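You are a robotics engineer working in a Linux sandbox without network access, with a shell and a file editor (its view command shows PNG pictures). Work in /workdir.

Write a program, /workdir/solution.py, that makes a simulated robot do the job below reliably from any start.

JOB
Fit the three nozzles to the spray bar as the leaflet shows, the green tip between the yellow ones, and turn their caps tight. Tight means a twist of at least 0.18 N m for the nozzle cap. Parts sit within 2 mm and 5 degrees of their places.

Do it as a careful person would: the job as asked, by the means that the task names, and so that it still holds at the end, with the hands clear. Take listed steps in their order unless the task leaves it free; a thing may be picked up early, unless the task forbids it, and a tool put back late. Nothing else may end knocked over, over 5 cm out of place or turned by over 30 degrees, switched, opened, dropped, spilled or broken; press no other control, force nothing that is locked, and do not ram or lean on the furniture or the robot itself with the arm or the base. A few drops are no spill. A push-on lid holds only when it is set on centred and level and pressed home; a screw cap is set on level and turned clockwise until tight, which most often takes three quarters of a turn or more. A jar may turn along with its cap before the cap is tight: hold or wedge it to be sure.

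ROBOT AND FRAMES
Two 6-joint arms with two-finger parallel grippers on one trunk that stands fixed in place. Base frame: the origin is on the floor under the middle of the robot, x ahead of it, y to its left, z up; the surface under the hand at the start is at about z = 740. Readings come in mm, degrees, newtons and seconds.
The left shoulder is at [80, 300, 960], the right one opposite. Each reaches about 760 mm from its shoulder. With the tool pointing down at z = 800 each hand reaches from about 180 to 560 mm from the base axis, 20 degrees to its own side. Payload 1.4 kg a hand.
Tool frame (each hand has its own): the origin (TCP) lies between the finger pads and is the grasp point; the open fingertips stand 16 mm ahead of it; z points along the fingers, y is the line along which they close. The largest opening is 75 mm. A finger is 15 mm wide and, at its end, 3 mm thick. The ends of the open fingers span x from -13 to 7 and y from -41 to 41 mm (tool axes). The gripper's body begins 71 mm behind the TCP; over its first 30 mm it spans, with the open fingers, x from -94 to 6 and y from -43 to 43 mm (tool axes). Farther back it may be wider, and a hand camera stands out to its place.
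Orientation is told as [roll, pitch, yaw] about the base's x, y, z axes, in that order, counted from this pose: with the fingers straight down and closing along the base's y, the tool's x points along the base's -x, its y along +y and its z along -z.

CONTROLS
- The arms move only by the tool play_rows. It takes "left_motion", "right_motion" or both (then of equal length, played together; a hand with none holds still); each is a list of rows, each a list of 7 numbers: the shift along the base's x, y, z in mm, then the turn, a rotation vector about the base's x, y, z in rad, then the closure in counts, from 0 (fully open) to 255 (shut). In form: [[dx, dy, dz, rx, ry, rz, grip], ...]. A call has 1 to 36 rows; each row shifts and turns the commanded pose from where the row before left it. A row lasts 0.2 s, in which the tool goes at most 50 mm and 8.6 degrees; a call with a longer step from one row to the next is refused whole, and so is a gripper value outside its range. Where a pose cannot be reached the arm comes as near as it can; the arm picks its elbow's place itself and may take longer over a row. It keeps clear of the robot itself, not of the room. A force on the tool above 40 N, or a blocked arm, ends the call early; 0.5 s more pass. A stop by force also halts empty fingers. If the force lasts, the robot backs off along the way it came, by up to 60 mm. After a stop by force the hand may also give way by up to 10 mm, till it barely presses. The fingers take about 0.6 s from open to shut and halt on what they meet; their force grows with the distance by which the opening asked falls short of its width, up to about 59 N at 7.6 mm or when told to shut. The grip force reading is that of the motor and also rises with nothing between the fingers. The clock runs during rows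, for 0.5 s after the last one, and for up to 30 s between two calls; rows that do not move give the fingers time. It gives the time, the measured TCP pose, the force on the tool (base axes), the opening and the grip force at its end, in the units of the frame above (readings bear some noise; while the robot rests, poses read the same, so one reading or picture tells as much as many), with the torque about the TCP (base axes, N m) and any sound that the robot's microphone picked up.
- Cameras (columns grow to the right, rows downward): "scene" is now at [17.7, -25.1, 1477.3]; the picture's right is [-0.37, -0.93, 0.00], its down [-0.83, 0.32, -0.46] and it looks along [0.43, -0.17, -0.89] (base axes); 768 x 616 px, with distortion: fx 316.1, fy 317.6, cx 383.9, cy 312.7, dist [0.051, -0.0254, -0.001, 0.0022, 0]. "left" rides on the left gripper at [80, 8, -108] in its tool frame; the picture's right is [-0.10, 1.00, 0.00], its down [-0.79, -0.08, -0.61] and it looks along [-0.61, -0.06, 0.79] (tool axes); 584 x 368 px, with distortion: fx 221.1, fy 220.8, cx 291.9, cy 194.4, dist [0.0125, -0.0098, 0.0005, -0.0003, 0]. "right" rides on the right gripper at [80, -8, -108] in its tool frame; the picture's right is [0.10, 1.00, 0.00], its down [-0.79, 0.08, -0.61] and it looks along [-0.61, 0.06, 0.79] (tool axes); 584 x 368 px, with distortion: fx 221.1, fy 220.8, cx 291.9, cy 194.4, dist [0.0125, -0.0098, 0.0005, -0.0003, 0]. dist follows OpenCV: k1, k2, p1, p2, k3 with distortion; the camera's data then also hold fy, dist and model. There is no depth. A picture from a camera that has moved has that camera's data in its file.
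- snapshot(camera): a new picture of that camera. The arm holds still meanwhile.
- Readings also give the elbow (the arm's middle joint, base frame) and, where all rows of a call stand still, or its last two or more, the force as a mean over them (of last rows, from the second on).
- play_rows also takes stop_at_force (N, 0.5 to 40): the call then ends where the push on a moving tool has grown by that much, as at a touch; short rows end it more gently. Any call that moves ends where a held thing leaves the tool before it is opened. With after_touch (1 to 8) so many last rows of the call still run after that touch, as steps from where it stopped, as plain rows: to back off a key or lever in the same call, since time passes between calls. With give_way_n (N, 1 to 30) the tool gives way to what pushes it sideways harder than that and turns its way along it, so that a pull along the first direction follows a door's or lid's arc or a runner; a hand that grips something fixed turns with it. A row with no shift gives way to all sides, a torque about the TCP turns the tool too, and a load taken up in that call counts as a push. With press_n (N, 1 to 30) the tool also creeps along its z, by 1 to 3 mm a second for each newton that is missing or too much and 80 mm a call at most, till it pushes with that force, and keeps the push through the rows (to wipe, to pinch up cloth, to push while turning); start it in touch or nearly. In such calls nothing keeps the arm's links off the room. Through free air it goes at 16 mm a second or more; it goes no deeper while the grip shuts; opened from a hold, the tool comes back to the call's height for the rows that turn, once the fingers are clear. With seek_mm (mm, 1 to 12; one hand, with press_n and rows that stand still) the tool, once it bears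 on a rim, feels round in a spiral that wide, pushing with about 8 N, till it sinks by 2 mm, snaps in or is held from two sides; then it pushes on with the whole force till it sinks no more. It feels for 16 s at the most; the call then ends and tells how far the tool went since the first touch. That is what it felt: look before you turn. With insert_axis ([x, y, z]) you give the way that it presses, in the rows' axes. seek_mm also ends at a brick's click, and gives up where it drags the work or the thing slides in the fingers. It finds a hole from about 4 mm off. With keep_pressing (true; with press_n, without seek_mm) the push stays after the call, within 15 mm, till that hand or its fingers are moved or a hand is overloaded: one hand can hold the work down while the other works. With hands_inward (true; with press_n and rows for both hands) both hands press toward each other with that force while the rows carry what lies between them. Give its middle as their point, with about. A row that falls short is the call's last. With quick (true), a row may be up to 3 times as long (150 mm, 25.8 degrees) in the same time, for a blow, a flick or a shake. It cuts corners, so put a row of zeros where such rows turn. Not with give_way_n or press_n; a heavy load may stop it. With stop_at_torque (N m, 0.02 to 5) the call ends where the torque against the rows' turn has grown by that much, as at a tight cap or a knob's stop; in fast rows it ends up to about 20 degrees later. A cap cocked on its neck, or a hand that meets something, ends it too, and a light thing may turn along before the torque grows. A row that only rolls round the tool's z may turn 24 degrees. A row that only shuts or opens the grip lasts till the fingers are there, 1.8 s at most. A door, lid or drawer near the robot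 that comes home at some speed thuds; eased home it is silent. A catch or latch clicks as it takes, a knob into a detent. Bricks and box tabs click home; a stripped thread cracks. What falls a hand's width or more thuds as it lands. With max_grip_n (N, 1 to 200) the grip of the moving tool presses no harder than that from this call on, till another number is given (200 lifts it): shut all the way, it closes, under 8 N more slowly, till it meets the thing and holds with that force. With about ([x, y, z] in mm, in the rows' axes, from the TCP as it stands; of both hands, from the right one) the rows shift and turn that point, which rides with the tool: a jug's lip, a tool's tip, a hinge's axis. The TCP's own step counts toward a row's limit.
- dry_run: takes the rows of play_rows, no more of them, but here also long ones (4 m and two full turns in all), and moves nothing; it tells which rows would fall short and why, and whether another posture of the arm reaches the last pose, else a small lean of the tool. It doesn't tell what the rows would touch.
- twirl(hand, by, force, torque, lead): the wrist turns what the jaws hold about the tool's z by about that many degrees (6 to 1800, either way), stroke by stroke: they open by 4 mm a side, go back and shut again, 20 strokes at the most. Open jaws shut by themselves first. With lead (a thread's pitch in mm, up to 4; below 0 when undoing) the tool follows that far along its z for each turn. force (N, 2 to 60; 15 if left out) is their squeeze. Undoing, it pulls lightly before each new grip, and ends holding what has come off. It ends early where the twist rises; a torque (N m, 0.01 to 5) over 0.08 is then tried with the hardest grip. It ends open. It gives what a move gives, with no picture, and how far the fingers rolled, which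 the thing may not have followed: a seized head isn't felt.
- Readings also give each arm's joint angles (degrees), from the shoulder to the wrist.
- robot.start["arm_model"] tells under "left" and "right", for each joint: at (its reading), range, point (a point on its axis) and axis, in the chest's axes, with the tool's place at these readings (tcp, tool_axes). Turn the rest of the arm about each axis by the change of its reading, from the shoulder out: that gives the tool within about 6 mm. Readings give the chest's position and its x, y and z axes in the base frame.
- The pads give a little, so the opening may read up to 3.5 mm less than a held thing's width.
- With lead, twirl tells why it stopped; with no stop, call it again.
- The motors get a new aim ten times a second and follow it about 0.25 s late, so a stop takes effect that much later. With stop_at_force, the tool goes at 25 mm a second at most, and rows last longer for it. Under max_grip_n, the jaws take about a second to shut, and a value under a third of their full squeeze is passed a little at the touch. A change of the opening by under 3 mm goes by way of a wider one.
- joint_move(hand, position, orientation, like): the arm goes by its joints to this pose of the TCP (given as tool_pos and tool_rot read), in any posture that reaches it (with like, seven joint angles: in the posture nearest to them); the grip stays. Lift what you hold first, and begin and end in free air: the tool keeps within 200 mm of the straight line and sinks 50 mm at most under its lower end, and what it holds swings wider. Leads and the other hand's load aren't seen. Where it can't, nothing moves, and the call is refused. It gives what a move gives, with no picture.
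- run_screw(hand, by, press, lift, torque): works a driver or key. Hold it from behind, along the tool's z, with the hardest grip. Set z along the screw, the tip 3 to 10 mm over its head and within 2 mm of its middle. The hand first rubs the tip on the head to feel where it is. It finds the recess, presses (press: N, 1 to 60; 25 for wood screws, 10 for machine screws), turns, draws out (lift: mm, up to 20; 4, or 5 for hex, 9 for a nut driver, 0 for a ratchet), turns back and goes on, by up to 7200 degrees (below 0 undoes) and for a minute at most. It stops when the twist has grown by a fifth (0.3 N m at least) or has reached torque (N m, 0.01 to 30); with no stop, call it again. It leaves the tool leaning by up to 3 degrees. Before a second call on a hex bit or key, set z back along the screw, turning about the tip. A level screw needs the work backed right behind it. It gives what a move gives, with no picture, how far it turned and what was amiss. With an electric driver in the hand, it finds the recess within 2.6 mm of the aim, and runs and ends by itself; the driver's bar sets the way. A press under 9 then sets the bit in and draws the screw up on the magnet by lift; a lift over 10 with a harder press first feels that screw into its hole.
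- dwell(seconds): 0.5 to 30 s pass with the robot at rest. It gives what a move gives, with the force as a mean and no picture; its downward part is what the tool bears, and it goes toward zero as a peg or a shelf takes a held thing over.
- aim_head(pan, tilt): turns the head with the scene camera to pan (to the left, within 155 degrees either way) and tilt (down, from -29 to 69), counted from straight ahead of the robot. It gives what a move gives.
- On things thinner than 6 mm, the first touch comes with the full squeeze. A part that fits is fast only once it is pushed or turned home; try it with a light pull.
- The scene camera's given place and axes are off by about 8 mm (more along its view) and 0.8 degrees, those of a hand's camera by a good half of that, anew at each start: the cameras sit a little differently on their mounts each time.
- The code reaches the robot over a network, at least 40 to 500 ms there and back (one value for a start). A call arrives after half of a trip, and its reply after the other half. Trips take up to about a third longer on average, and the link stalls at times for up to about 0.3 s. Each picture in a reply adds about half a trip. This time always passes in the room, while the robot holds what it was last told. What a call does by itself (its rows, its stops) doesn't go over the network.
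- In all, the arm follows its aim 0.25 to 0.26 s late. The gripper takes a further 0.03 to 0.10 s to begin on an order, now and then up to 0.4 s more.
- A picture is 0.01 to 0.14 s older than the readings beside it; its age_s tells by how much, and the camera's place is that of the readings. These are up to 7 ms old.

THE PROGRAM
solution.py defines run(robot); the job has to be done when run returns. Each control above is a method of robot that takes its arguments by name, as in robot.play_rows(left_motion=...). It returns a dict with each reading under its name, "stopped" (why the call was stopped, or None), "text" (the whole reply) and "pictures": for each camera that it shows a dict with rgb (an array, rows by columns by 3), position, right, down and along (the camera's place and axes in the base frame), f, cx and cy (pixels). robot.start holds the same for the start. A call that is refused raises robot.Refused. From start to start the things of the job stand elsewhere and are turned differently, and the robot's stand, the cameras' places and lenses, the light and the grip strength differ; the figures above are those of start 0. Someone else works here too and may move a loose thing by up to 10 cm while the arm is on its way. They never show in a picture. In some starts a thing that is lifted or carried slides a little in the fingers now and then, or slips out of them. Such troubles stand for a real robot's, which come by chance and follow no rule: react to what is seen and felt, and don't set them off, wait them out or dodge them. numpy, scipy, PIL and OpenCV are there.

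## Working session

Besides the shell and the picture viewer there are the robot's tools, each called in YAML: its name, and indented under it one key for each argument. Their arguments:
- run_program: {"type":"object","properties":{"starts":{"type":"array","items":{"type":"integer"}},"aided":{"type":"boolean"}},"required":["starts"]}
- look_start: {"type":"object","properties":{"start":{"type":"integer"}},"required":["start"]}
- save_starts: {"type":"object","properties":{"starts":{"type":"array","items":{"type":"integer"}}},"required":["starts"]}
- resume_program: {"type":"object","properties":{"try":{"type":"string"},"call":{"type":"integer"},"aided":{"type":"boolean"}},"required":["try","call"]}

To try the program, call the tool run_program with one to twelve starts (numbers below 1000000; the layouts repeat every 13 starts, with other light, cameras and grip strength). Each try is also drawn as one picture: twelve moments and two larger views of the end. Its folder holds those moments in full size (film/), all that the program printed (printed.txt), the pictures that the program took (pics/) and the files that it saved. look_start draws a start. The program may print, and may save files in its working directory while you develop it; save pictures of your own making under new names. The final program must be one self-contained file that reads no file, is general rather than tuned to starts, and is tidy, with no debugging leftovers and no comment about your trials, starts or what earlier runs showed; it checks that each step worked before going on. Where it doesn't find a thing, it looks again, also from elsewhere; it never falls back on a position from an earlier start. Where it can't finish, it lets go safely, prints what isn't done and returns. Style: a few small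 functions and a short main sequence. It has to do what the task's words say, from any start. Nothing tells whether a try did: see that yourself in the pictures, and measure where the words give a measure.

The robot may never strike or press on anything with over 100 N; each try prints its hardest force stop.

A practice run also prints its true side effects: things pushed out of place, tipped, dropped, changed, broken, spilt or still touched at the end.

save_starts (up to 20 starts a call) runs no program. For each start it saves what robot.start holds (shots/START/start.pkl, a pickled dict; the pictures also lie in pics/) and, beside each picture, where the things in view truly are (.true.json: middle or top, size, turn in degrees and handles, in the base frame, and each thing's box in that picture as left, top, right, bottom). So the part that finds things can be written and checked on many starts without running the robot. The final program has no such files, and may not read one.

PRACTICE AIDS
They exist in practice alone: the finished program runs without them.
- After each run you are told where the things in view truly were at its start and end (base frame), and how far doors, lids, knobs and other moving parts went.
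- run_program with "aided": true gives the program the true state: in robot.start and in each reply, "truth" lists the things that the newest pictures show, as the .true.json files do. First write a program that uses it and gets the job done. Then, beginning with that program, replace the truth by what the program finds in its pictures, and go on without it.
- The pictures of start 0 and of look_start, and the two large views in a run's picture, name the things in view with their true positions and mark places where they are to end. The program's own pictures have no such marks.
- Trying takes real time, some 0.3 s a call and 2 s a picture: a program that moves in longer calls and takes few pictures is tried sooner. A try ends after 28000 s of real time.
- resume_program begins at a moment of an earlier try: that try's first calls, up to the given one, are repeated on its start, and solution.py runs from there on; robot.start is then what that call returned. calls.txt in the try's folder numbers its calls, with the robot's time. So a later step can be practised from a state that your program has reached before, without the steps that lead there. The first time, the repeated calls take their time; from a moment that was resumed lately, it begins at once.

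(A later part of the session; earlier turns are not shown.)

```bash
cd /workdir/dev; cat job.py
```

```text
from room import *


# ---------------------------------------------------------------- choosing grasps and places

YAWS = np.arange(-180, 180, 7.5) * DEG
TILTS = np.arange(-30, 56, 5) * DEG
FINGER_CORNERS = np.array([(7, 0, 13), (-5, 0, 13)])


def bearing_to(arm, point):
    return np.arctan2(*(point - arm.chain.base).T[1::-1])


def wrapped(angle):
    return (angle + np.pi) % (2 * np.pi) - np.pi


def in_sight(room, eyes, target):
    """Whether nothing on the table stands between these eyes and the target."""
    points = target + unit(eyes - target)[..., None, :] * np.arange(4, 130, 5)[:, None]
    return distance(room.solids(target), points).min(-1) > 3


def grasp_poses(part, yaw, tilt):
    """The tool's poses that pinch a part."""
    kind, R = part.kind, heading(yaw, tilt)
    droop = -(R @ (FINGER_CORNERS - PAD).T)[..., 2, :].min(-1)
    point = apply(part.pose, (kind.pinch + 7 if part.upright else kind.waist) * Z) + part.shy
    floor = part.pose[2, 3] + kind.pinch if part.upright else part.rims()[:, 2].min() + 0.5
    height = floor + droop if part.upright else np.maximum(floor + droop, point[2])
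    return frame(point * (1, 1, 0) + height[..., None] * Z - R @ PAD, R)


def squared(part, yaw, endwise=None):
    """A part as fingers that face along yaw will turn it when they shut: a lying one along or across them."""
    if not part.lying:
        return part
    off = (yaw - np.arctan2(part.pose[1, 2], part.pose[0, 2]) + np.pi / 2) % np.pi - np.pi / 2
    endwise = abs(off) > 55 * DEG if endwise is None else endwise
    return Part(part.kind, turned(part.pose, (off - endwise * np.copysign(np.pi / 2, off)) * Z, part.centre))


def strain(room, arm, poses, least, **options):
    """How awkward these poses are with the other arm parked: infinite if they leave less than `least` free."""
    other = room.other(arm)
    q, clear = room.rate(arm, poses, other_at=other.chain.inverse(other.home())[0], **options)
    cost = 6 / np.clip(clear, 1, 12) + 8 * np.maximum(38 * DEG - q[..., 2], 0) + 0.3 * np.abs(q[..., 4:]).sum(-1)
    return np.where(clear > least, cost, np.inf)


def grasps(room, arm, part):
    """The yaws and tilts at which an arm can pinch a loose part, and the cost of each."""
    part, axis = part.on_level(room.level(part.centre)), part.pose[:3, 2]
    line = np.arctan2(axis[1], axis[0]) if part.lying else 0.0
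    yaw, tilt = grid(line + YAWS, TILTS)
    heights = (0, 6, 12, 18, 26, 35, 45) if room.by_bar(part.centre) else (0, 18, 45)
    way = part.way_out(yaw)
    poses = np.array([shifted(grasp_poses(part, yaw + SWIRL * (up % 45), tilt), up * way) for up in heights])
    cost = strain(room, arm, poses, 1.0, opening=part.opening, without=part.centre).max(0)
    good = np.isfinite(cost)
    hidden = ~in_sight(room, (poses[:, good] @ arm.mount)[..., :3, 3], part.centre)
    askew = 8 * np.sin(2 * (yaw[good] - line)) ** 2 * part.lying
    return yaw[good], tilt[good], room.varied(cost[good] + 1.5 * hidden.mean(0) + askew)


def berths(room, arm, kind, index):
    """The cost of holding a part in a socket, for each yaw (rows) and tilt (columns)."""
    part = Part(kind, room.socket(index) @ frame(min(kind.depth, CAP.seat) * Z))
    poses = grasp_poses(part, *grid(YAWS, TILTS))
    cost = strain(room, arm, poses, 5.0, opening=kind.opening, without=part.centre)
    return np.where(arm.chain.inverse(shifted(poses, 45 * Z))[1], cost, np.inf).reshape(len(YAWS), len(TILTS))


def fitting_costs(room, arm, kind, index):
    """For each tilt, the cost of fitting a part with it; there must be some yaws to choose from."""
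    return np.sort(berths(room, arm, kind, index), axis=0)[4] + np.abs(TILTS - 38 * DEG)


def placings(room, arm, fitter, axes, kind):
    """Places on the table (spot, tool's axes) and the cost of each for every way a part's axis may lie in the hand.

    The part should end standing where `fitter` reaches it, or else lying in line with the arm.
    """
    x, y = grid(np.arange(290, 480, 45), np.arange(-450, 451, 50))
    spots = np.c_[x, y, TABLE + 11 + 0 * x]
    spots = spots[distance(room.solids(), spots) > 45]
    k, turn, tilt = grid(range(len(spots)), np.array([-80, -40, 0, 40, 80]) * DEG, TILTS)
    spot, bearing = spots[k], bearing_to(arm, spots[k])
    R = heading(bearing + turn, tilt)
    cost = strain(room, arm, shifted(frame(spot - R @ PAD, R), np.array([0, 40])[:, None, None] * Z), 4.0, opening=50)
    cost = cost.max(0)
    good = np.isfinite(cost)
    ahead = np.ma.masked_array(tilt, ~good | (turn != 0)).reshape(len(spots), -1)
    least, most = ahead.min(1).filled(np.pi)[k[good]], ahead.max(1).filled(-np.pi)[k[good]]
    spot, bearing, R, cost = spot[good], bearing[good], R[good], cost[good]
    axis = np.einsum("mij,nj->nmi", R, axes)
    lean, line = np.arccos(np.clip(axis[..., 2], -1, 1)), np.arctan2(axis[..., 1], axis[..., 0]) - bearing
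    reach = np.linalg.norm((spot - fitter.chain.base)[:, :2], axis=1)
    standing = 3 * (lean / kind.steady) ** 2 + np.minimum(np.abs(reach - 420) / 60, 4)
    raised = np.where(np.cos(line) > 0, TILTS.max() - least, most - TILTS.min())      # by the next grasp
    lying = 9 + 5 * np.abs(lean - kind.lying) + 3 * np.abs(np.sin(line)) + 8 * np.maximum(85 * DEG - raised, 0)
    return spot, R, cost + (spot[:, 0] < 300) + np.where(lean < kind.steady, standing, lying)


def plan(room, part, index):
    """The arm, yaw and tilt with which to pick a part, and the arm that is to fit it, if it cannot go straight in."""
    ways = {arm: grasps(room, arm, part) for arm in room.arms}
    fitting = {arm: fitting_costs(room, arm, part.kind, index) for arm in room.arms}
    fitter, best = min(fitting, key=lambda arm: fitting[arm].min()), (np.inf,)
    for straight, (arm, (yaw, tilt, cost)) in itertools.product((True, False)[not part.upright:], ways.items()):
        if straight:
            cost = cost + fitting[arm][np.abs(tilt[:, None] - TILTS).argmin(1)]
        elif len(cost) and best[0] > 5:
            few = np.argsort(cost)[:250]
            yaw, tilt, cost = yaw[few], tilt[few], cost[few]
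            axes = np.array([squared(part, way).pose[:3, 2] for way in yaw])
            axes = np.einsum("ni,nij->nj", axes, heading(yaw, tilt))
            cost = cost + 3 + placings(room, arm, fitter, axes, part.kind)[2].min(1, initial=np.inf)
        else:
            continue
        if cost.min(initial=np.inf) < best[0]:
            best = cost.min(), arm, yaw[cost.argmin()], tilt[cost.argmin()], None if straight else fitter
    log("plan", part.kind.name, part.centre, "->", index, best[0], *([best[1].side, best[2] / DEG, best[3] / DEG, best[4] is None] if best[1:] else []))
    if not np.isfinite(best[0]):
        raise Trouble(f"no hand can get at the {part.kind.name}")
    return best[1:]


# ---------------------------------------------------------------- finding, picking and setting down a part

def resting_poses(kind, centre, level):
    """The ways in which a part can rest on a level, with its middle above the given point."""
    ways = [np.eye(3), rot(np.pi * X)] + [rot(k * np.pi / 6 * Z) @ rot(kind.lying * Y) for k in range(12)]
    return [Part(kind, frame(centre - kind.height / 2 * R[:, 2], R)).on_level(level).pose for R in ways]


def refit(part, view, drift, span=0, others=()):
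    """Fits a part to a new view; the arm's way there may have been misjudged by `drift`."""
    cov = part.cov + spread(drift, 0.3)
    if span:
        return search_outline(part.kind.shape, part.kind.tint, view, part.pose, cov, span, others=others)
    return fit_outline(part.kind.shape, part.kind.tint, [view], part.pose, cov, others=others)


def viewpoints(room, target):
    """An arm, and two poses from which its camera sees a target from different sides."""
    turn, elevation, far, below = grid(np.arange(-60, 61, 15) * DEG, np.array([21, 35, 50, 65]) * DEG,
                                       (175, 215, 265), np.array([16, 28]) * DEG)
    options = []
    for arm in room.arms:
        poses = arm.vantage(target, bearing_to(arm, target) + turn, elevation, far, 52 * DEG + below - elevation)
        eyes = (poses @ arm.mount)[:, :3, 3]
        q, clear = room.rate(arm, poses, opening=75)
        good = (clear > 22) & in_sight(room, eyes, target)
        cost = far / 200 + np.abs(turn) / 6 + (elevation < 30 * DEG) + 3 * np.maximum(35 * DEG - q[:, 2], 0)
        rays, cost = unit(eyes[good] - target), room.varied(cost[good])
        if good.sum() > 1:
            merit = np.minimum(np.arccos(np.clip(rays @ rays.T, -1, 1)), 0.7) * 3 - cost - cost[:, None]
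            pair = np.unravel_index(merit.argmax(), merit.shape)
            options.append((merit.max() - np.linalg.norm(target - arm.chain.base) / 300, arm, poses[good][list(pair)]))
    if not options:
        raise Trouble("no hand can look there")
    return max(options, key=lambda option: option[0])[1:]


def present(view, kind, fit):
    """Whether a fitted part is really there: its outline must lie on edges, and its colour within it."""
    coverage = view.coverage(kind, Part(kind, fit.pose).rims())
    log("   cover", kind.name[:3], coverage, fit.share)
    return fit.share > 0.18 and fit.share + coverage > 0.55


def views_of(room, target):
    """A hand's pictures of a target from two sides."""
    arm, poses = viewpoints(room, target)
    room.park(room.other(arm))
    arm.jaws(75)
    views = []
    for pose in poses:
        room.travel(arm, pose)
        views.append(room.look(arm, room.by_bar(target)))
    return views


def right_way_up(cap, views):
    """A cap's outline is the same either way up, but its open side is dark within a narrow rim."""
    view = max(views, key=lambda view: abs(unit(view.eye - cap.centre) @ cap.pose[:3, 2]))
    from_top = (view.eye - cap.centre) @ cap.pose[:3, 2] > 0
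    ring = rot(np.outer(np.arange(24) * 15 * DEG, Z)) @ X
    inner, rim = (np.median(view.sample(view.rgb[..., 0], apply(cap.pose, r * ring + from_top * CAP.height * Z)))
                  for r in (10, 14.8))
    log("   face", inner / rim)
    return turned(cap.pose, np.pi * cap.pose[:3, 0], cap.centre) if (inner < 0.8 * rim) == from_top else cap.pose


def identify(room, part, views):
    """Learns from close views where and how a part rests; tells whether it is there at all."""
    kind, centre = part.kind, part.centre
    for view in views:
        near = [seen.centre for seen in room.spot_parts(view, room.level(centre)) if seen.kind is kind]
        found = min(near, key=lambda seen: np.linalg.norm(seen - centre), default=np.inf)
        if np.linalg.norm(found - centre) > 36:
            return False
        centre = found
    best, bar = (-1.0, None), [(room.bar_shape(), room.bar)]
    for pose in resting_poses(kind, centre, room.level(centre)):
        guess, score = Part(kind, pose, spread((6, 6, 4), 6 if abs(pose[2, 2]) > 0.9 else (5, 5, 15))), 0.0
        for view in views[::-1] + views[1:]:
            fit = refit(guess, view, 1.2, 9, bar)
            guess, score = Part(kind, fit.pose, fit.cov), score + fit.share / 3
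        best = max(best, (score + 0.05 * guess.upright, guess), key=lambda pair: pair[0])
    score, guess = best
    log("inspect", kind.name, score, guess.centre, guess.pose[:3, 2], truth(room, guess.centre))
    if score < 0.45:
        raise Trouble(f"the {kind.name} does not show clearly")
    part.pose, part.cov = right_way_up(guess, views) if kind is CAP else guess.pose, spread(2, 0.7)
    if part.pose[2, 2] > np.cos(7 * DEG):
        part.pose = turned(part.pose, swing(part.pose[:3, 2], Z), part.centre)
    if room.by_bar(part.centre) and room.level(part.centre) == TABLE:
        part.shy = 3 * np.sign(apply(inv(room.bar), part.centre)[0]) * room.bar[:3, 0]
    return True


def pick(room, arm, part, yaw, tilt):
    """Closes in on a part under the eye of the hand's camera, pinches it and lifts it."""
    kind, way, bar = part.kind, part.way_out(yaw), [(room.bar_shape(), room.bar)]
    room.park(room.other(arm))
    arm.jaws(part.opening)
    starts = shifted(grasp_poses(part, yaw, tilt), 45 * way + np.outer((65, 30, 0), Z))
    good = arm.chain.inverse(starts)[1] & in_sight(room, (starts @ arm.mount)[:, :3, 3], part.centre)
    room.travel(arm, starts[np.flatnonzero(good).max(initial=0) if good.any() else 2], part.centre)
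    arm.way = way
    for height, drift, span in [(15, 4.0, 16)] + [(0, 0.8, 0)] * 5:
        view = room.look(arm, room.by_bar(part.centre))
        if in_sight(room, view.eye, part.centre):
            fit = refit(part, view, 0.8 if view.placed else drift, span, bar)
            if not present(view, kind, fit):
                raise Trouble(f"the {kind.name} is no longer where it was")
            part.pose, part.cov = fit.pose, fit.cov
            log("  seen", fit.share, part.centre)
        goal = inv(arm.to_bar) @ shifted(grasp_poses(part, yaw, tilt), height * way)
        miss = gap(goal, arm.tool)[:3] @ rot(yaw * Z)
        log("  pick", height, miss, arm.lag, room.clearance(arm, arm.chain.inverse(arm.to_bar @ arm.tool)[0], without=part.centre))
        if (np.abs(miss) < (2.0, 1.5, 1.5)).all():
            break
        arm.lower(goal, 35 - height, part.centre)
    if np.abs(gap(goal, arm.tool)[:3]).max() > 5:
        raise Trouble(f"the fingers do not get to the {kind.name}")
    arm.jaws(0, max_grip_n=25)
    log("  width", arm.opening, apply(inv(arm.to_bar @ arm.tool), part.centre), truth(room, part.centre))
    if not 7 < arm.opening < max(2 * kind.radius, kind.height * part.lying) + 3:
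        raise Trouble(f"the fingers missed the {kind.name}")
    hold = inv(arm.to_bar @ arm.tool) @ squared(part, yaw, abs(arm.opening - kind.height) < 1.5).pose
    arm.load = Part(kind, shifted(hold, -Part(kind, hold).centre[1] * Y))
    room.parts = [loose for loose in room.parts if loose is not part]
    arm.slide(shifted(arm.tool, 40 * way + 2 * part.shy), 60)


def set_down(room, arm, fitter):
    """Puts the load on a free spot of the table, standing if it can."""
    load = arm.load
    spot, R, cost = placings(room, arm, fitter, load.pose[None, :3, 2], load.kind)
    if not len(spot):
        raise Trouble(f"there is no room for the {load.kind.name}")
    spot, R = spot[cost.argmin()], R[cost.argmin()]
    lowest = (np.vstack([load.rims(), FINGER_CORNERS]) @ R.T)[:, 2].min()
    goal = frame((spot - R @ PAD) * (1, 1, 0) + (TABLE - lowest) * Z, R)
    room.park(room.other(arm))
    room.travel(arm, shifted(goal, 30 * Z))
    for depth in (5, 9, 13, 17):
        arm.slide(shifted(goal, -depth * Z), 25)
        log("  set down", cost.min(), spot, tilt_of(R) / DEG, depth, gap(arm.tool, goal)[:3])
        if arm.tool[2, 3] - goal[2, 3] + depth > 3.5:
            break
    room.parts.append(Part(load.kind, arm.tool @ load.pose))
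    arm.release(arm.opening + 22)
    log("  stands", truth(room, spot))


# ---------------------------------------------------------------- fitting a part

def holding_poses(arm, place, yaws):
    """The tool's poses that bring its load upright to a place, facing these ways."""
< truncated lines 285-299 >
...p.unique(turn)]
    return cost.min(), [poses[side.argmin()] for side in sorted(sides, key=min) if np.isfinite(side.min())][:3]


def take_stations(room, arm, index):
    """Brings the load over a socket and the other hand's camera beside it; tells the yaw and what that camera sees."""
    mouth, other = room.socket(index)[:3, 3], room.other(arm)
    poses = np.array([holding_poses(arm, mouth + height * Z, YAWS) for height in (arm.load.kind.depth, 32)])
    cost = room.varied(strain(room, arm, poses, 3.0, without=mouth).max(0))
    options = [(watch_poses(room, arm, poses[0, k], mouth), k) for k in np.argsort(cost)[:7] if np.isfinite(cost[k])]
    options = [(cost[k] + far, k, watches) for (far, watches), k in options if watches]
    if not options:
        raise Trouble(f"the {arm.side} hand cannot bring the {arm.load.kind.name} to its socket")
    _, k, watches = min(options, key=lambda option: option[0])
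    log("stations", _, YAWS[k] / DEG, watches[0][:3, 3])
    room.travel(arm, poses[1, k])
    other.jaws(0)
    for watch in watches:
        room.travel(other, watch)
        view = room.look(other, by_bar=True)
        if view.placed:
            return YAWS[k], view
    raise Trouble(f"the {other.side} camera does not find the bar")


def placed_view(room, arm):
    """A hand's picture, set right by the bar in it."""
    view = room.look(arm, by_bar=True)
    if not view.placed:
        raise Trouble(f"the {arm.side} camera does not find the bar")
    return view


def station_views(room, arm):
    """The pictures of the hand that works at a socket and of the one that has stayed beside it."""
    return [placed_view(room, arm), room.look(room.other(arm))]


def measure(room, arm, index, degrees):
    """Learns from both hands' cameras how the load sits in the hand; tells where the socket's mouth is for the arm."""
    views, kind, bar = station_views(room, arm), arm.load.kind, [(room.bar_shape(), room.bar)]
    held = arm.to_bar @ arm.tool @ arm.load.pose
    start = search_outline(kind.shape, kind.tint, views[0], held, spread(3, degrees), 14, others=bar).pose
    fit = fit_outline(kind.shape, kind.tint, views, held, spread(4, degrees), start, bar, (8, 6, 4, 3, 2, 2))
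    room.robot.note("measure", views=[(v.pose, v.hidden) for v in views], pose=fit.pose, bar=room.bar, kind=kind.name)
    log("   load", fit.share, int(fit.met), (inv(room.socket(index)) @ fit.pose)[:3, 3], fit.pose[:2, 2] / DEG, "moved", gap(fit.pose, held)[:3], truth(room, fit.pose[:3, 3]))
    if arm.opening < 7 or not present(views[0], kind, fit):
        raise Trouble(f"the {kind.name} is not in the hand as it was picked")
    arm.load.pose = inv(arm.to_bar @ arm.tool) @ fit.pose
    return apply(inv(arm.to_bar), room.socket(index)[:3, 3])


def seated_height(room, views, kind, index, guess):
    """The height of a part's foot over its socket's mouth; infinite unless it is there, centred and level."""
    socket = room.socket(index)
    if kind is STRAINER:      # it sinks in, so its colour must show in the mouth and nowhere above
        reaches = [[np.linalg.norm(views[0].on_level(pixel, socket[2, 3]) - socket[:3, 3]) for pixel in pixels]
                   for pixels in views[0].blobs(kind) if len(pixels) > 8]
        reach = [np.percentile(far, 95) for far in reaches if min(far) < 7]
        log("   seat reach", np.array(reach))
        return kind.seat if reach and max(reach) < 11.5 else np.inf
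    fit = fit_outline(kind.shape, kind.tint, views, socket @ frame(guess * Z), spread((1, 1, 3), 3),
                      others=[(room.bar_shape(), room.bar)])
    part = Part(kind, inv(socket) @ fit.pose)
    log("   seat fit", fit.share, fit.met, part.centre - kind.height / 2 * Z, fit.pose[:2, 2] / DEG)
    if fit.share < 0.45 or np.hypot(*part.centre[:2]) > 2.6 or part.pose[2, 2] < np.cos(6 * DEG):
        return np.inf
    return part.centre[2] - kind.height / 2


def twist(arm, start, about, angle, sink, **options):
    """Turns the tool clockwise from a pose, about the vertical through a point, sinking meanwhile."""
    shares = np.linspace(0, 1, int(abs(angle) / (7 * DEG)) + 2)[1:]
    poses = [shifted(turned(start, -angle * share * Z, about), -sink * share * Z) for share in shares]
    return arm.follow(arm.chain.inverse(np.array(poses))[0], 200, **options)


def line_up(room, arm, index, yaw):
    """Rehearses the stroke into a socket, ending just above it, until it runs true; tells where the mouth is."""
    mouth = measure(room, arm, index, 2.5)
    for rehearsal in range(6):
        miss = arm.lower(holding_poses(arm, mouth + 7 * Z, yaw), 25, mouth)
        log("   miss", miss, truth(room, mouth))
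        if rehearsal == 0:
            mouth = measure(room, arm, index, 0.3)
        elif np.hypot(*miss[:2]) < 0.6 + 0.3 * rehearsal:
            break
    return mouth


def insert(room, arm, index):
    """Lines the load up with a socket, lowers it in, lets go and checks that it sits."""
    kind = arm.load.kind
    room.unsure = kind, index
    yaw, view = take_stations(room, arm, index)
    tip = Part(STEPS[1][index], room.socket(index))
    log("   tip", view.coverage(tip.kind, tip.rims()) if kind is CAP else "")
    if kind is CAP and view.coverage(tip.kind, tip.rims()) < 0.08:
        room.unsure = room.fitted[index].pop(), index
        raise Trouble(f"the {tip.kind.name} does not show in its socket")
    for _ in range(4):
        mouth = line_up(room, arm, index, yaw)
        miss = arm.lower(holding_poses(arm, mouth + (kind.depth - 4) * Z, yaw), 36 - kind.depth, mouth, free=False)
        log("   down", miss, truth(room, mouth))
        if miss[2] < 5.8:
            break
        arm.slide(shifted(arm.tool, 20 * Z))
    else:
        raise Trouble(f"the {kind.name} does not go in")
    arm.release(kind.opening)
    if seated_height(room, station_views(room, arm), kind, index, kind.depth) > kind.depth + 3.2:
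        raise Trouble(f"the {kind.name} does not sit in its socket")
    log("  seated", truth(room, mouth))
    room.fitted[index].append(kind)
    room.unsure = None


def review(room):
    """Looks whether a part that was lost or let go at a socket sits there, and takes it off if it is perched."""
    kind, index = room.unsure
    room.survey()
    part = Part(kind, room.socket(index) @ frame(-3 * Z))
    views = views_of(room, part.centre)
    if not all(view.placed for view in views):
        raise Trouble("the bar does not show clearly")
    if seated_height(room, views, kind, index, max(kind.depth - 2, kind.seat)) < kind.depth + 3.2:
        room.fitted[index].append(kind)
    elif identify(room, part, views) and np.hypot(*apply(inv(room.socket(index)), part.centre)[:2]) < 15:
        deliver(room, part, index)
    room.unsure = None
    log("review", kind.name, index, len(room.fitted[index]), truth(room, part.centre))


def deliver(room, part, index):
    """Picks a part and fits it, or sets it down where and how it can be fitted from."""
    arm, yaw, tilt, fitter = plan(room, part, index)
    pick(room, arm, part, yaw, tilt)
    if fitter:
        set_down(room, arm, fitter)
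    else:
        insert(room, arm, index)


# ---------------------------------------------------------------- turning a cap tight

def widest_sweep(room, index):
    """The arm, tilt, first yaw and angle of the widest stroke that can turn a cap."""
    options = []
    for arm in room.arms:
        for tilt, cost in zip(TILTS, room.varied(berths(room, arm, CAP, index).T)):
            for first, last in itertools.combinations(range(len(YAWS)), 2):
                if last - first < 15 and np.isfinite(cost[first:last + 1]).all():
                    merit = (last - first) / 3 - cost[first:last + 1].max() - 3 * abs(tilt - 38 * DEG)
                    options.append((merit, arm, tilt, YAWS[last], YAWS[last] - YAWS[first]))
    if not options:
        raise Trouble("no hand can turn the cap")
    return max(options, key=lambda option: option[0])[1:]


def cap_height(room, arm, index, yaws, tilt, guess):
    """Looks at a cap from above these yaws and tells its height on the socket."""
    views = []
    for yaw in yaws:
        room.travel(arm, grasp_poses(Part(CAP, room.socket(index) @ frame(32 * Z)), yaw, tilt))
        views.append(placed_view(room, arm))
    return seated_height(room, views, CAP, index, guess)


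def snug(arm, start, about, sweep):
    """Twists on in small steps with the hardest grip; tells whether the cap resists well beyond what tight means."""
    arm.jaws(0, max_grip_n=200)
    for angle in np.arange(3 * DEG, min(sweep, 48 * DEG), 3 * DEG):
        arm.go([arm.chain.inverse(turned(start, -angle * Z, about))[0]], 150)
        log("   snug", angle / DEG, arm.torque)
        if arm.torque > 0.6:
            break
    return arm.torque > 0.45


def tighten(room, index):
    """Turns a cap stroke by stroke until it resists, makes it snug, and checks that it has come right down."""
    arm, tilt, first, sweep = widest_sweep(room, index)
    middle = first - sweep / 2
    outlooks = min(first, first - sweep, key=abs), middle
    room.park(room.other(arm))
    arm.jaws(CAP.opening)
    height = cap_height(room, arm, index, outlooks, tilt, CAP.depth - 2)
    log("tighten", arm.side, tilt / DEG, first / DEG, sweep / DEG, height)
    if height > CAP.depth + 2.5:
        room.fitted[index].remove(CAP)
        room.unsure = CAP, index
        raise Trouble("the cap is not on its socket")
    mouth, resists, tight = apply(inv(arm.to_bar), room.socket(index)[:3, 3]), False, False

    def grasp(yaw):
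        return grasp_poses(Part(CAP, frame(mouth + max(height, CAP.seat) * Z)), yaw, tilt)

    arm.lower(grasp(middle), 30, mouth)
    for _ in range(int(1800 * DEG / sweep) + 3):
        now = first + wrapped(yaw_of(arm.tool) - first)
        twist(arm, grasp(now), mouth, now - first, 0)
        if resists:
            resists, tight = False, snug(arm, grasp(first), mouth, sweep)
        else:
            arm.jaws(0, max_grip_n=40)
            resists = twist(arm, grasp(first), mouth, sweep, 2.5, stop_at_torque=0.3) or arm.torque > 0.35
        height -= THREAD_PITCH * wrapped(first - yaw_of(arm.tool)) / (2 * np.pi)
        log("  stroke", arm.opening, wrapped(first - yaw_of(arm.tool)) / DEG, arm.torque, arm.reply[arm.side + "_contact_force"], str(resists)[:60], truth(room, mouth)[-28:])
        arm.jaws(CAP.opening)
        if tight:
            break
    arm.slide(shifted(arm.tool, 40 * Z), 60)
    if not tight or cap_height(room, arm, index, outlooks, tilt, CAP.seat) > CAP.seat + 1.5:
        raise Trouble("the cap has not come tight")
    log("  tight", truth(room, mouth))
    room.tight[index] = True


# ---------------------------------------------------------------- the job

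def search(room, kinds):
    """Looks with the hands' cameras, first along the bar, for a part that the head does not see."""
    spots = [apply(room.bar, (x, y, -70)) for x, y in zip(*grid((32, -10), (55, -55, 138, -138)))]
    spots += [np.array([x, y, TABLE + 40]) for x, y in zip(*grid((620, 400), (0, -250, 250, -500, 500)))]
    for spot in spots:
        try:
            seen = [part for view in views_of(room, spot) for part in room.spot_parts(view)]
        except Trouble:
            continue
        for part in seen:
            if part.kind in kinds and np.linalg.norm(part.centre - spot) < 180 and room.tries(part) < 4:
                room.parts.append(part)
                return


def choose(room, wanted):
    """The part that has been tried least, and the socket for it; parts and sockets pair off from left to right."""
    options = []
    for kind in set(wanted.values()):
        sockets = [index for index in wanted if wanted[index] is kind]
        parts = sorted((part for part in room.parts if part.kind is kind), key=lambda part: -part.centre[1])
        options += zip(parts, sockets + sockets[-1:] * len(parts))
    if not options:
        raise Trouble("no " + " or ".join({kind.name for kind in wanted.values()}) + " is to be found")
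    return min(options, key=lambda option: (room.tries(option[0]) // 2, option[1]))


def advance(room, step):
    """Takes one part of a step to its socket, or one move nearer to it."""
    room.survey()
    wanted = {index: kind for index, kind in enumerate(step) if kind not in room.fitted[index]}
    if all(room.tries(part) % 5 == 4 for part in room.parts if part.kind in wanted.values()):
        search(room, wanted.values())
    part, index = choose(room, wanted)
    room.tried.append((part.kind, part.centre))
    if identify(room, part, views_of(room, part.centre)):
        deliver(room, part, index)
    else:
        sockets = [index for index in wanted if wanted[index] is part.kind]
        room.unsure = part.kind, min(sockets, key=lambda index: np.linalg.norm(room.socket(index)[:3, 3] - part.centre))
        raise Trouble(f"the {part.kind.name} is no longer where it was")


def recover(room):
    """Gets both hands clear after a mishap and puts down what they hold."""
    for arm in room.arms:
        arm.play([arm.command] * 5)
        arm.load = arm.load if arm.opening > 7 else None
        if arm.grip == 255 and not arm.load:
            arm.jaws(arm.opening + 16)
        if room.clearance(arm, arm.q) < 25:
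            arm.follow([arm.chain.inverse(shifted(arm.tool, 40 * arm.way))[0]], 60)
    for arm in room.arms:
        if arm.load:
            set_down(room, arm, arm)


def left_to_do(room):
    """What is not done yet, in words."""
    places = ("left", "middle", "right")
    return ([f"fit the {places[k]} {step[k].name}" for step in STEPS for k in range(3) if step[k] not in room.fitted[k]]
            + [f"tighten the {places[k]} cap" for k in range(3) if not room.tight[k]])


def next_move(room):
    """Does the next thing in the leaflet's order."""
    steps = [step for step in STEPS if any(kind not in fitted for kind, fitted in zip(step, room.fitted))]
    if not room.calibrated:
        room.calibrate()
    elif room.unsure:
        review(room)
    elif steps:
        advance(room, steps[0])
    else:
        tighten(room, room.tight.index(False))


def attempt(room, move, *arguments):
    """Tells whether a move went well, and says why if it did not."""
    try:
        move(room, *arguments)
    except (Trouble, room.robot.Refused) as trouble:
        print("Setback:", trouble)
        log("TROUBLE", trouble)
        return False
    return True


def work(room):
    fewest = np.inf
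    while left_to_do(room) and room.setbacks < 20:
        if not attempt(room, next_move):
            any(attempt(room, recover) for _ in range(3))
        room.setbacks = 0 if len(left_to_do(room)) < fewest else room.setbacks + 1
        fewest = min(fewest, len(left_to_do(room)))
    attempt(room, Room.park, *room.arms)
    print("Not done: " + ", ".join(left_to_do(room)) if left_to_do(room) else "All three nozzles are fitted and tight.")
```

```bash
cd /workdir/dev; sed -n 280,302p job.py; cat arms.py
```

```text
# ---------------------------------------------------------------- fitting a part

def holding_poses(arm, place, yaws):
    """The tool's poses that bring its load upright to a place, facing these ways."""
    hold = inv(arm.load.pose)
    return frame(place, rot((np.asarray(yaws)[..., None] - yaw_of(hold)) * Z)) @ hold


def watch_poses(room, arm, work, target):
    """The best cost and the best few poses at which the other hand sees a target from the side of this hand's work."""
    other, q = room.other(arm), arm.chain.inverse(work)[0]
    turn, elevation, far, below, skew = grid(np.arange(45, 136, 15) * DEG, np.array([15, 25]) * DEG,
                                             (180, 220, 260, 310, 370), np.array([8, 22]) * DEG,
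                                             np.array([-30, 0, 30]) * DEG)
    poses = other.vantage(target, yaw_of(work) + arm.sign * turn, elevation, far, 52 * DEG + below - elevation, skew)
    clear = room.rate(other, poses, opening=0, other_at=q)[1]
    cost = far / 200 / np.sin(turn) + 0.2 * np.abs(skew) + 0.3 * ((skew == 0) & (below < 0.2))
    cost[(clear < 25) | ~in_sight(room, (poses @ other.mount)[:, :3, 3], target + 12 * Z)] = np.inf
    sides = [np.where(turn == side, cost, np.inf) for side in np.unique(turn)]
    return cost.min(), [poses[side.argmin()] for side in sorted(sides, key=min) if np.isfinite(side.min())][:3]


from core import *


# ---------------------------------------------------------------- the arms

FINGER_END = np.array([7.0, 1.3, 13.0])      # the corner that the hand's camera sees, with the jaws shut
PAD = np.array([-0.5, 0.0, 6.0])             # the point between the pads at which things are pinched
JOINT_LOW = np.array([-120, -60, 14, -68, -80, -111]) * DEG
JOINT_HIGH = np.array([120, 110, 150, 96, 80, 111]) * DEG
SWIRL = 0.2 * DEG                            # how far the hand turns for each mm that it comes down
FRICTION = np.array([0.22, 0.75, 0.3, 0.45, 0.33, 0.3]) * DEG      # how far each joint trails its command


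def beads(*rows):
    """Balls (x, y, z, radius) strung evenly from one to another: (first, last, count)."""
    return np.vstack([np.linspace(*row) for row in rows])


FINGER = beads(((5.5, 1.5, 13.5, 1.5), (-4.5, 1.5, 14, 1.5), 3), ((5, 2, 6, 2), (1, 7, -20, 7), 4),
               ((-3, 11, -33, 11), (-6, 17, -50, 15), 2), ((-8, 2, 6, 2), (-26, 7, -16, 7), 4),
               ((-37, 11, -29, 10), (-70, 14, -46, 12), 3), ((-86, 8, -48, 8), (-86, 24, -50, 8), 2))
HAND = beads(((-9, -28, -75, 17), (-9, 28, -75, 17), 3), ((-79, -28, -75, 17), (-79, 28, -75, 17), 3),
             ((-50, 0, -100, 42), (-44, 0, -166, 42), 3), ((5, 0, -124, 9), (62, 0, -122, 9), 4),
             ((85, 0, -119, 18), (85, 0, -119, 18), 1))
LINKS = beads(((0, 1, 0, 0, 0, 50), (0, 0, 1, 0, 0, 50), 5), ((0, 0, 0.8, 0.2, 0, 50), (0, 0, 0, 1, 0, 45), 5),
              ((0, 0, 0, 0.5, 0.5, 45), (0, 0, 0, 0, 1, 42), 2))      # weights of the joints' points, and a radius


class Chain:
    """An arm's kinematics. The joints: swivel, shoulder, elbow, wrist pitch, wrist yaw, roll."""

    def __init__(self, start, side):
        model = start["arm_model"][side]
        points = np.array(model["point"]) + start["chest position"]
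        axes = np.array(model["tool_axes"]).T
        tcp = np.array(model["tcp"]) + start["chest position"]
        wrist = points[6] + axes[:, 2] * ((points[5] - points[6]) @ axes[:, 2])
        self.base = np.r_[points[0, :2], points[1, 2]]
        self.links = np.linalg.norm(np.diff([self.base, points[1], points[3], points[4], wrist], axis=0), axis=1)
        self.wrist = (wrist - tcp) @ axes * (1, 0, 1)

    def forward(self, q):
        """The tool's poses and the points of base, shoulder, elbow, wrist pitch and wrist."""
        q = np.asarray(q, float)
        swivel, pitch = rot(q[..., :1] * Z), np.cumsum(q[..., 1:4], -1)[..., None]
        out = swivel[..., :, 0]
        steps = np.concatenate([out[..., None, :], np.sin(pitch) * out[..., None, :] + np.cos(pitch) * Z], -2)
        points = self.base + np.cumsum(np.concatenate([0 * steps[..., :1, :], steps * self.links[:, None]], -2), -2)
        R = swivel @ rot(pitch[..., 2, :] * Y) @ rot(q[..., 4:5] * X) @ rot(q[..., 5:] * Z)
        return frame(points[..., 4, :] - R @ self.wrist, R), points

    def inverse(self, tool):
        """The joint angles for these poses, and whether each is well within reach."""
        R = tool[..., :3, :3]
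        wrist = tool[..., :3, 3] + R @ self.wrist - self.base
        swivel = np.arctan2(wrist[..., 1], wrist[..., 0])
        R = rot(-swivel[..., None] * Z) @ R
        pitch = np.arctan2(R[..., 0, 2], R[..., 2, 2]) % (2 * np.pi)
        offset, upper, fore, hand = self.links
        r = np.hypot(wrist[..., 0], wrist[..., 1]) - offset - hand * np.sin(pitch)
        h = wrist[..., 2] - hand * np.cos(pitch)
        elbow = np.arccos(np.clip((r * r + h * h - upper ** 2 - fore ** 2) / (2 * upper * fore), -1, 1))
        shoulder = np.arctan2(r, h) - np.arctan2(fore * np.sin(elbow), upper + fore * np.cos(elbow))
        q = np.stack([swivel, shoulder, elbow, pitch - shoulder - elbow, np.arcsin(np.clip(-R[..., 1, 2], -1, 1)),
                      np.arctan2(R[..., 1, 0], R[..., 1, 1])], -1)
        return q, ((q > JOINT_LOW) & (q < JOINT_HIGH)).all(-1)

    def jacobian(self, q, mount=np.eye(4)):
        poses = self.forward(q + np.vstack([np.zeros(6), 1e-4 * np.eye(6)]))[0] @ mount
        return np.array([gap(pose, poses[0]) for pose in poses[1:]]).T / 1e-4


def finger_hulls(tool, opening):
    """Sets of points whose convex hulls make up the fingers and the gripper's body."""
    sections = [[(7.5, 0, 13.5), (7.5, 3, 13.5), (-5.5, 0, 13.5), (-5.5, 3, 13.5)],
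                [(8, 0, -15), (8, 13, -15), (-36, 0, -15), (-36, 13, -15)],
                [(8, 0, -44), (8, 26, -44), (-94, 0, -40), (-94, 32, -42)],
                [(8, 0, -62), (8, 32, -62), (-94, 0, -62), (-94, 32, -62)]]
    pieces = [(np.array(a + b) + opening / 2 * Y) * (1, side, 1)
              for a, b in zip(sections, sections[1:]) for side in (1, -1)]
    pieces.append(list(itertools.product((8, -94), (-46, 46), (-58, -100))))
    return [apply(tool, points) for points in pieces]


class Arm:
    """One arm. Its `q` and `tool` are the best estimates of where it truly is."""

    def __init__(self, robot, side):
        self.robot, self.side, self.sign = robot, side, 1 if side == "left" else -1
        self.chain = Chain(robot.start, side)
        self.offsets, self.table_colour, self.grip, self.load = np.zeros(6), np.zeros(3), 0, None
        self.take(robot.start)
        self.command, self.lag = self.reading, np.zeros(3)
        self.way = Z                 # the way by which the hand comes down where it is now, and leaves again
        self.to_bar = np.eye(4)      # what was left of the arm's error when its camera last saw the bar
        self.mount = inv(self.reading) @ View(robot.start["pictures"][side]).pose

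    def take(self, reply):
        axes = Rotation.from_euler("xyz", reply[self.side + "_tool_rot"], degrees=True).as_matrix() @ DOWN
        self.reading, self.reply = frame(reply[self.side + "_tool_pos"], axes), reply
        self.opening = reply[self.side + "_width"]

    @property
    def torque(self):
        """The twist on the tool against a clockwise turn, the joints' friction included."""
        return self.reply[self.side + "_moment"][2]

    @property
    def q(self):
        return self.chain.inverse(self.reading)[0] + self.offsets

    @property
    def tool(self):
        return self.chain.forward(self.q)[0]

    def home(self):
        return frame((250, 480 * self.sign, 990), heading(40 * DEG * self.sign, 0))

    def play(self, commands, **options):
        """Sends the tool through these commanded poses, a row each; tells what stopped it, if anything did."""
        for first in range(0, len(commands), 36):
            batch = [self.command] + list(commands[first:first + 36])
            rows = [[*map(float, gap(b, a)), self.grip] for a, b in zip(batch, batch[1:])]
            self.take(self.robot.play_rows(**{self.side + "_motion": rows}, **options))
            self.command = batch[-1]
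            if self.reply["stopped"]:
                self.command = self.reading
                return self.reply["stopped"]
            if np.linalg.norm(gap(self.command, self.reading) / (30, 30, 30, 0.13, 0.13, 0.13)) > 1:
                self.reset()
                return "it fell short"
        return None

    def reset(self):
        """Makes the measured pose the commanded one."""
        self.command = self.reading
        angles = Rotation.from_matrix(self.command[:3, :3] @ DOWN).as_euler("xyz", degrees=True)
        self.take(self.robot.joint_move(hand=self.side, position=self.command[:3, 3].tolist(),
                                        orientation=angles.tolist(), like=self.reply[self.side + "_joint angles"]))

    def follow(self, path, speed=150.0, **options):
        """Goes through the joint angles of `path`, leading each joint by its friction."""
        here, track = self.q, []
        aim = self.chain.inverse(self.command)[0] + self.offsets
        for goal in path:
            step = gap(*self.chain.forward([goal, here])[0])
            size = max(np.linalg.norm(step[:3]), 280 * np.linalg.norm(step[3:]), 170 * np.abs(goal - here).max())
            ahead = FRICTION * np.clip((goal - here) / (0.15 * DEG), -1, 1)
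            count = int(size / (0.2 * speed)) + 1
            track += list(np.linspace(here, goal, count + 1)[1:] + ahead)
            here = goal
        poses = [self.command]
        for q in track:
            for count in itertools.count(1):
                rows = self.chain.forward(np.linspace(aim, q, count + 1) - self.offsets)[0]
                steps = np.array([gap(b, a) for a, b in zip(rows, rows[1:])])
                if np.linalg.norm(steps[:, :3], axis=1).max() < 47 and np.linalg.norm(steps[:, 3:], axis=1).max() < 0.14:
                    break
            poses, aim = poses + list(rows[1:]), q
        return self.play(poses[1:], **options)

    def go(self, path, speed):
        stopped = self.follow(path, speed)
        if stopped:
            raise Trouble(f"the {self.side} arm did not get there: {stopped}")

    def slide(self, goal, speed=80.0):
        """Goes to a pose along the straight line."""
        step = gap(goal, self.tool)
        count = int(max(np.linalg.norm(step[:3]) / 20, np.linalg.norm(step[3:]) / (6 * DEG))) + 1
        q, _ = self.chain.inverse(np.array([nudged(self.tool, step * (k + 1) / count) for k in range(count)]))
        if ((q < JOINT_LOW - 8 * DEG) | (q > JOINT_HIGH + 4 * DEG)).any():
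            raise Trouble(f"the {self.side} arm does not reach")
        self.go(q, speed)

    def lower(self, goal, rise, about, free=True):
        """Comes down on a pose, turning a little about the vertical through a point; tells by how much it missed.

        The joints stick on short moves. On such a stroke all of them move and trail alike each time,
        so what a stroke through free air has missed is taken off the next one.
        """
        poses = np.array([shifted(turned(goal, SWIRL * height * Z, about), height * self.way - self.lag)
                          for height in np.linspace(rise, 0, int(rise / 4.5) + 2)])
        self.slide(poses[0])
        self.go(self.chain.inverse(poses[1:])[0], 25)
        miss = self.tool[:3, 3] - goal[:3, 3]
        if free and miss[2] > 12:
            raise Trouble(f"something is in the way of the {self.side} hand")
        self.lag = np.clip(self.lag + free * np.clip(0.75 * miss, -3, 3), -8, 8)
        return miss

    def release(self, opening):
        """Stops pressing, lets go and rises clear."""
        self.play([self.reading])
        self.jaws(opening)
        self.load = None
        self.slide(shifted(self.tool, 40 * Z), 60)

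    def jaws(self, opening, **options):
        self.grip = int(np.clip(round(255 * (1 - opening / 75)), 0, 255))
        self.play([self.command] * 2, **options)

    def look(self):
        view = View(self.robot.snapshot(camera=self.side)["pictures"][self.side])
        view.pose, view.table = self.tool @ self.mount, self.table_colour
        view.hidden = view.shadow(finger_hulls(self.tool, self.opening))
        return view

    def find_mount(self):
        """Over bare table: learns the table's colour and, from the fingertips, where the camera sits on the hand."""
        A, b = [], []
        for opening in (75, 44):
            self.jaws(opening)
            view = self.look()
            self.table_colour = view.table = view.table + np.median(view.colours()[110:160, 200:390], (0, 1))
            ends = (FINGER_END + self.opening / 2 * Y) * np.array([(1, -1, 1), (1, 1, 1)])
            pixels = find_fingertips(view, view.project(apply(self.tool, ends)))
            if pixels is None:
                return False
            A += [np.eye(3) - np.outer(ray, ray) for ray in view.rays(pixels) @ self.tool[:3, :3]]
            b += [across @ end for across, end in zip(A[-2:], ends)]
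        A, b = np.vstack(A), np.concatenate(b)
        place = np.linalg.lstsq(A, b, rcond=None)[0]
        if np.abs(A @ place - b).max() > 0.5:
            return False
        self.mount[:3, 3] = place
        return True

    def body(self, q, opening=None):
        """The centres and radii of balls that stand for the arm with its load, or with empty jaws so far open."""
        tool, joints = self.chain.forward(q)
        finger = FINGER + (0, (self.opening if opening is None else opening) / 2, 0, 0)
        load = [self.load.balls()] if self.load and opening is None else []
        balls = np.vstack([finger, finger * (1, -1, 1, 1), HAND] + load)
        hand = np.einsum("...ij,nj->...ni", tool[..., :3, :3], balls[:, :3]) + tool[..., None, :3, 3]
        return np.concatenate([hand, LINKS[:, :5] @ joints], -2), np.r_[balls[:, 3], LINKS[:, 5]]

    def vantage(self, target, azimuth, elevation, distance, tilt, skew=0.0):
        """The tool's poses from which the camera looks down on a target."""
        R = heading(azimuth + skew, tilt)
        eye = target - heading(azimuth, np.pi / 2 - elevation)[..., 2] * np.asarray(distance)[..., None]
        return frame(eye - R @ self.mount[:3, 3], R)
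```

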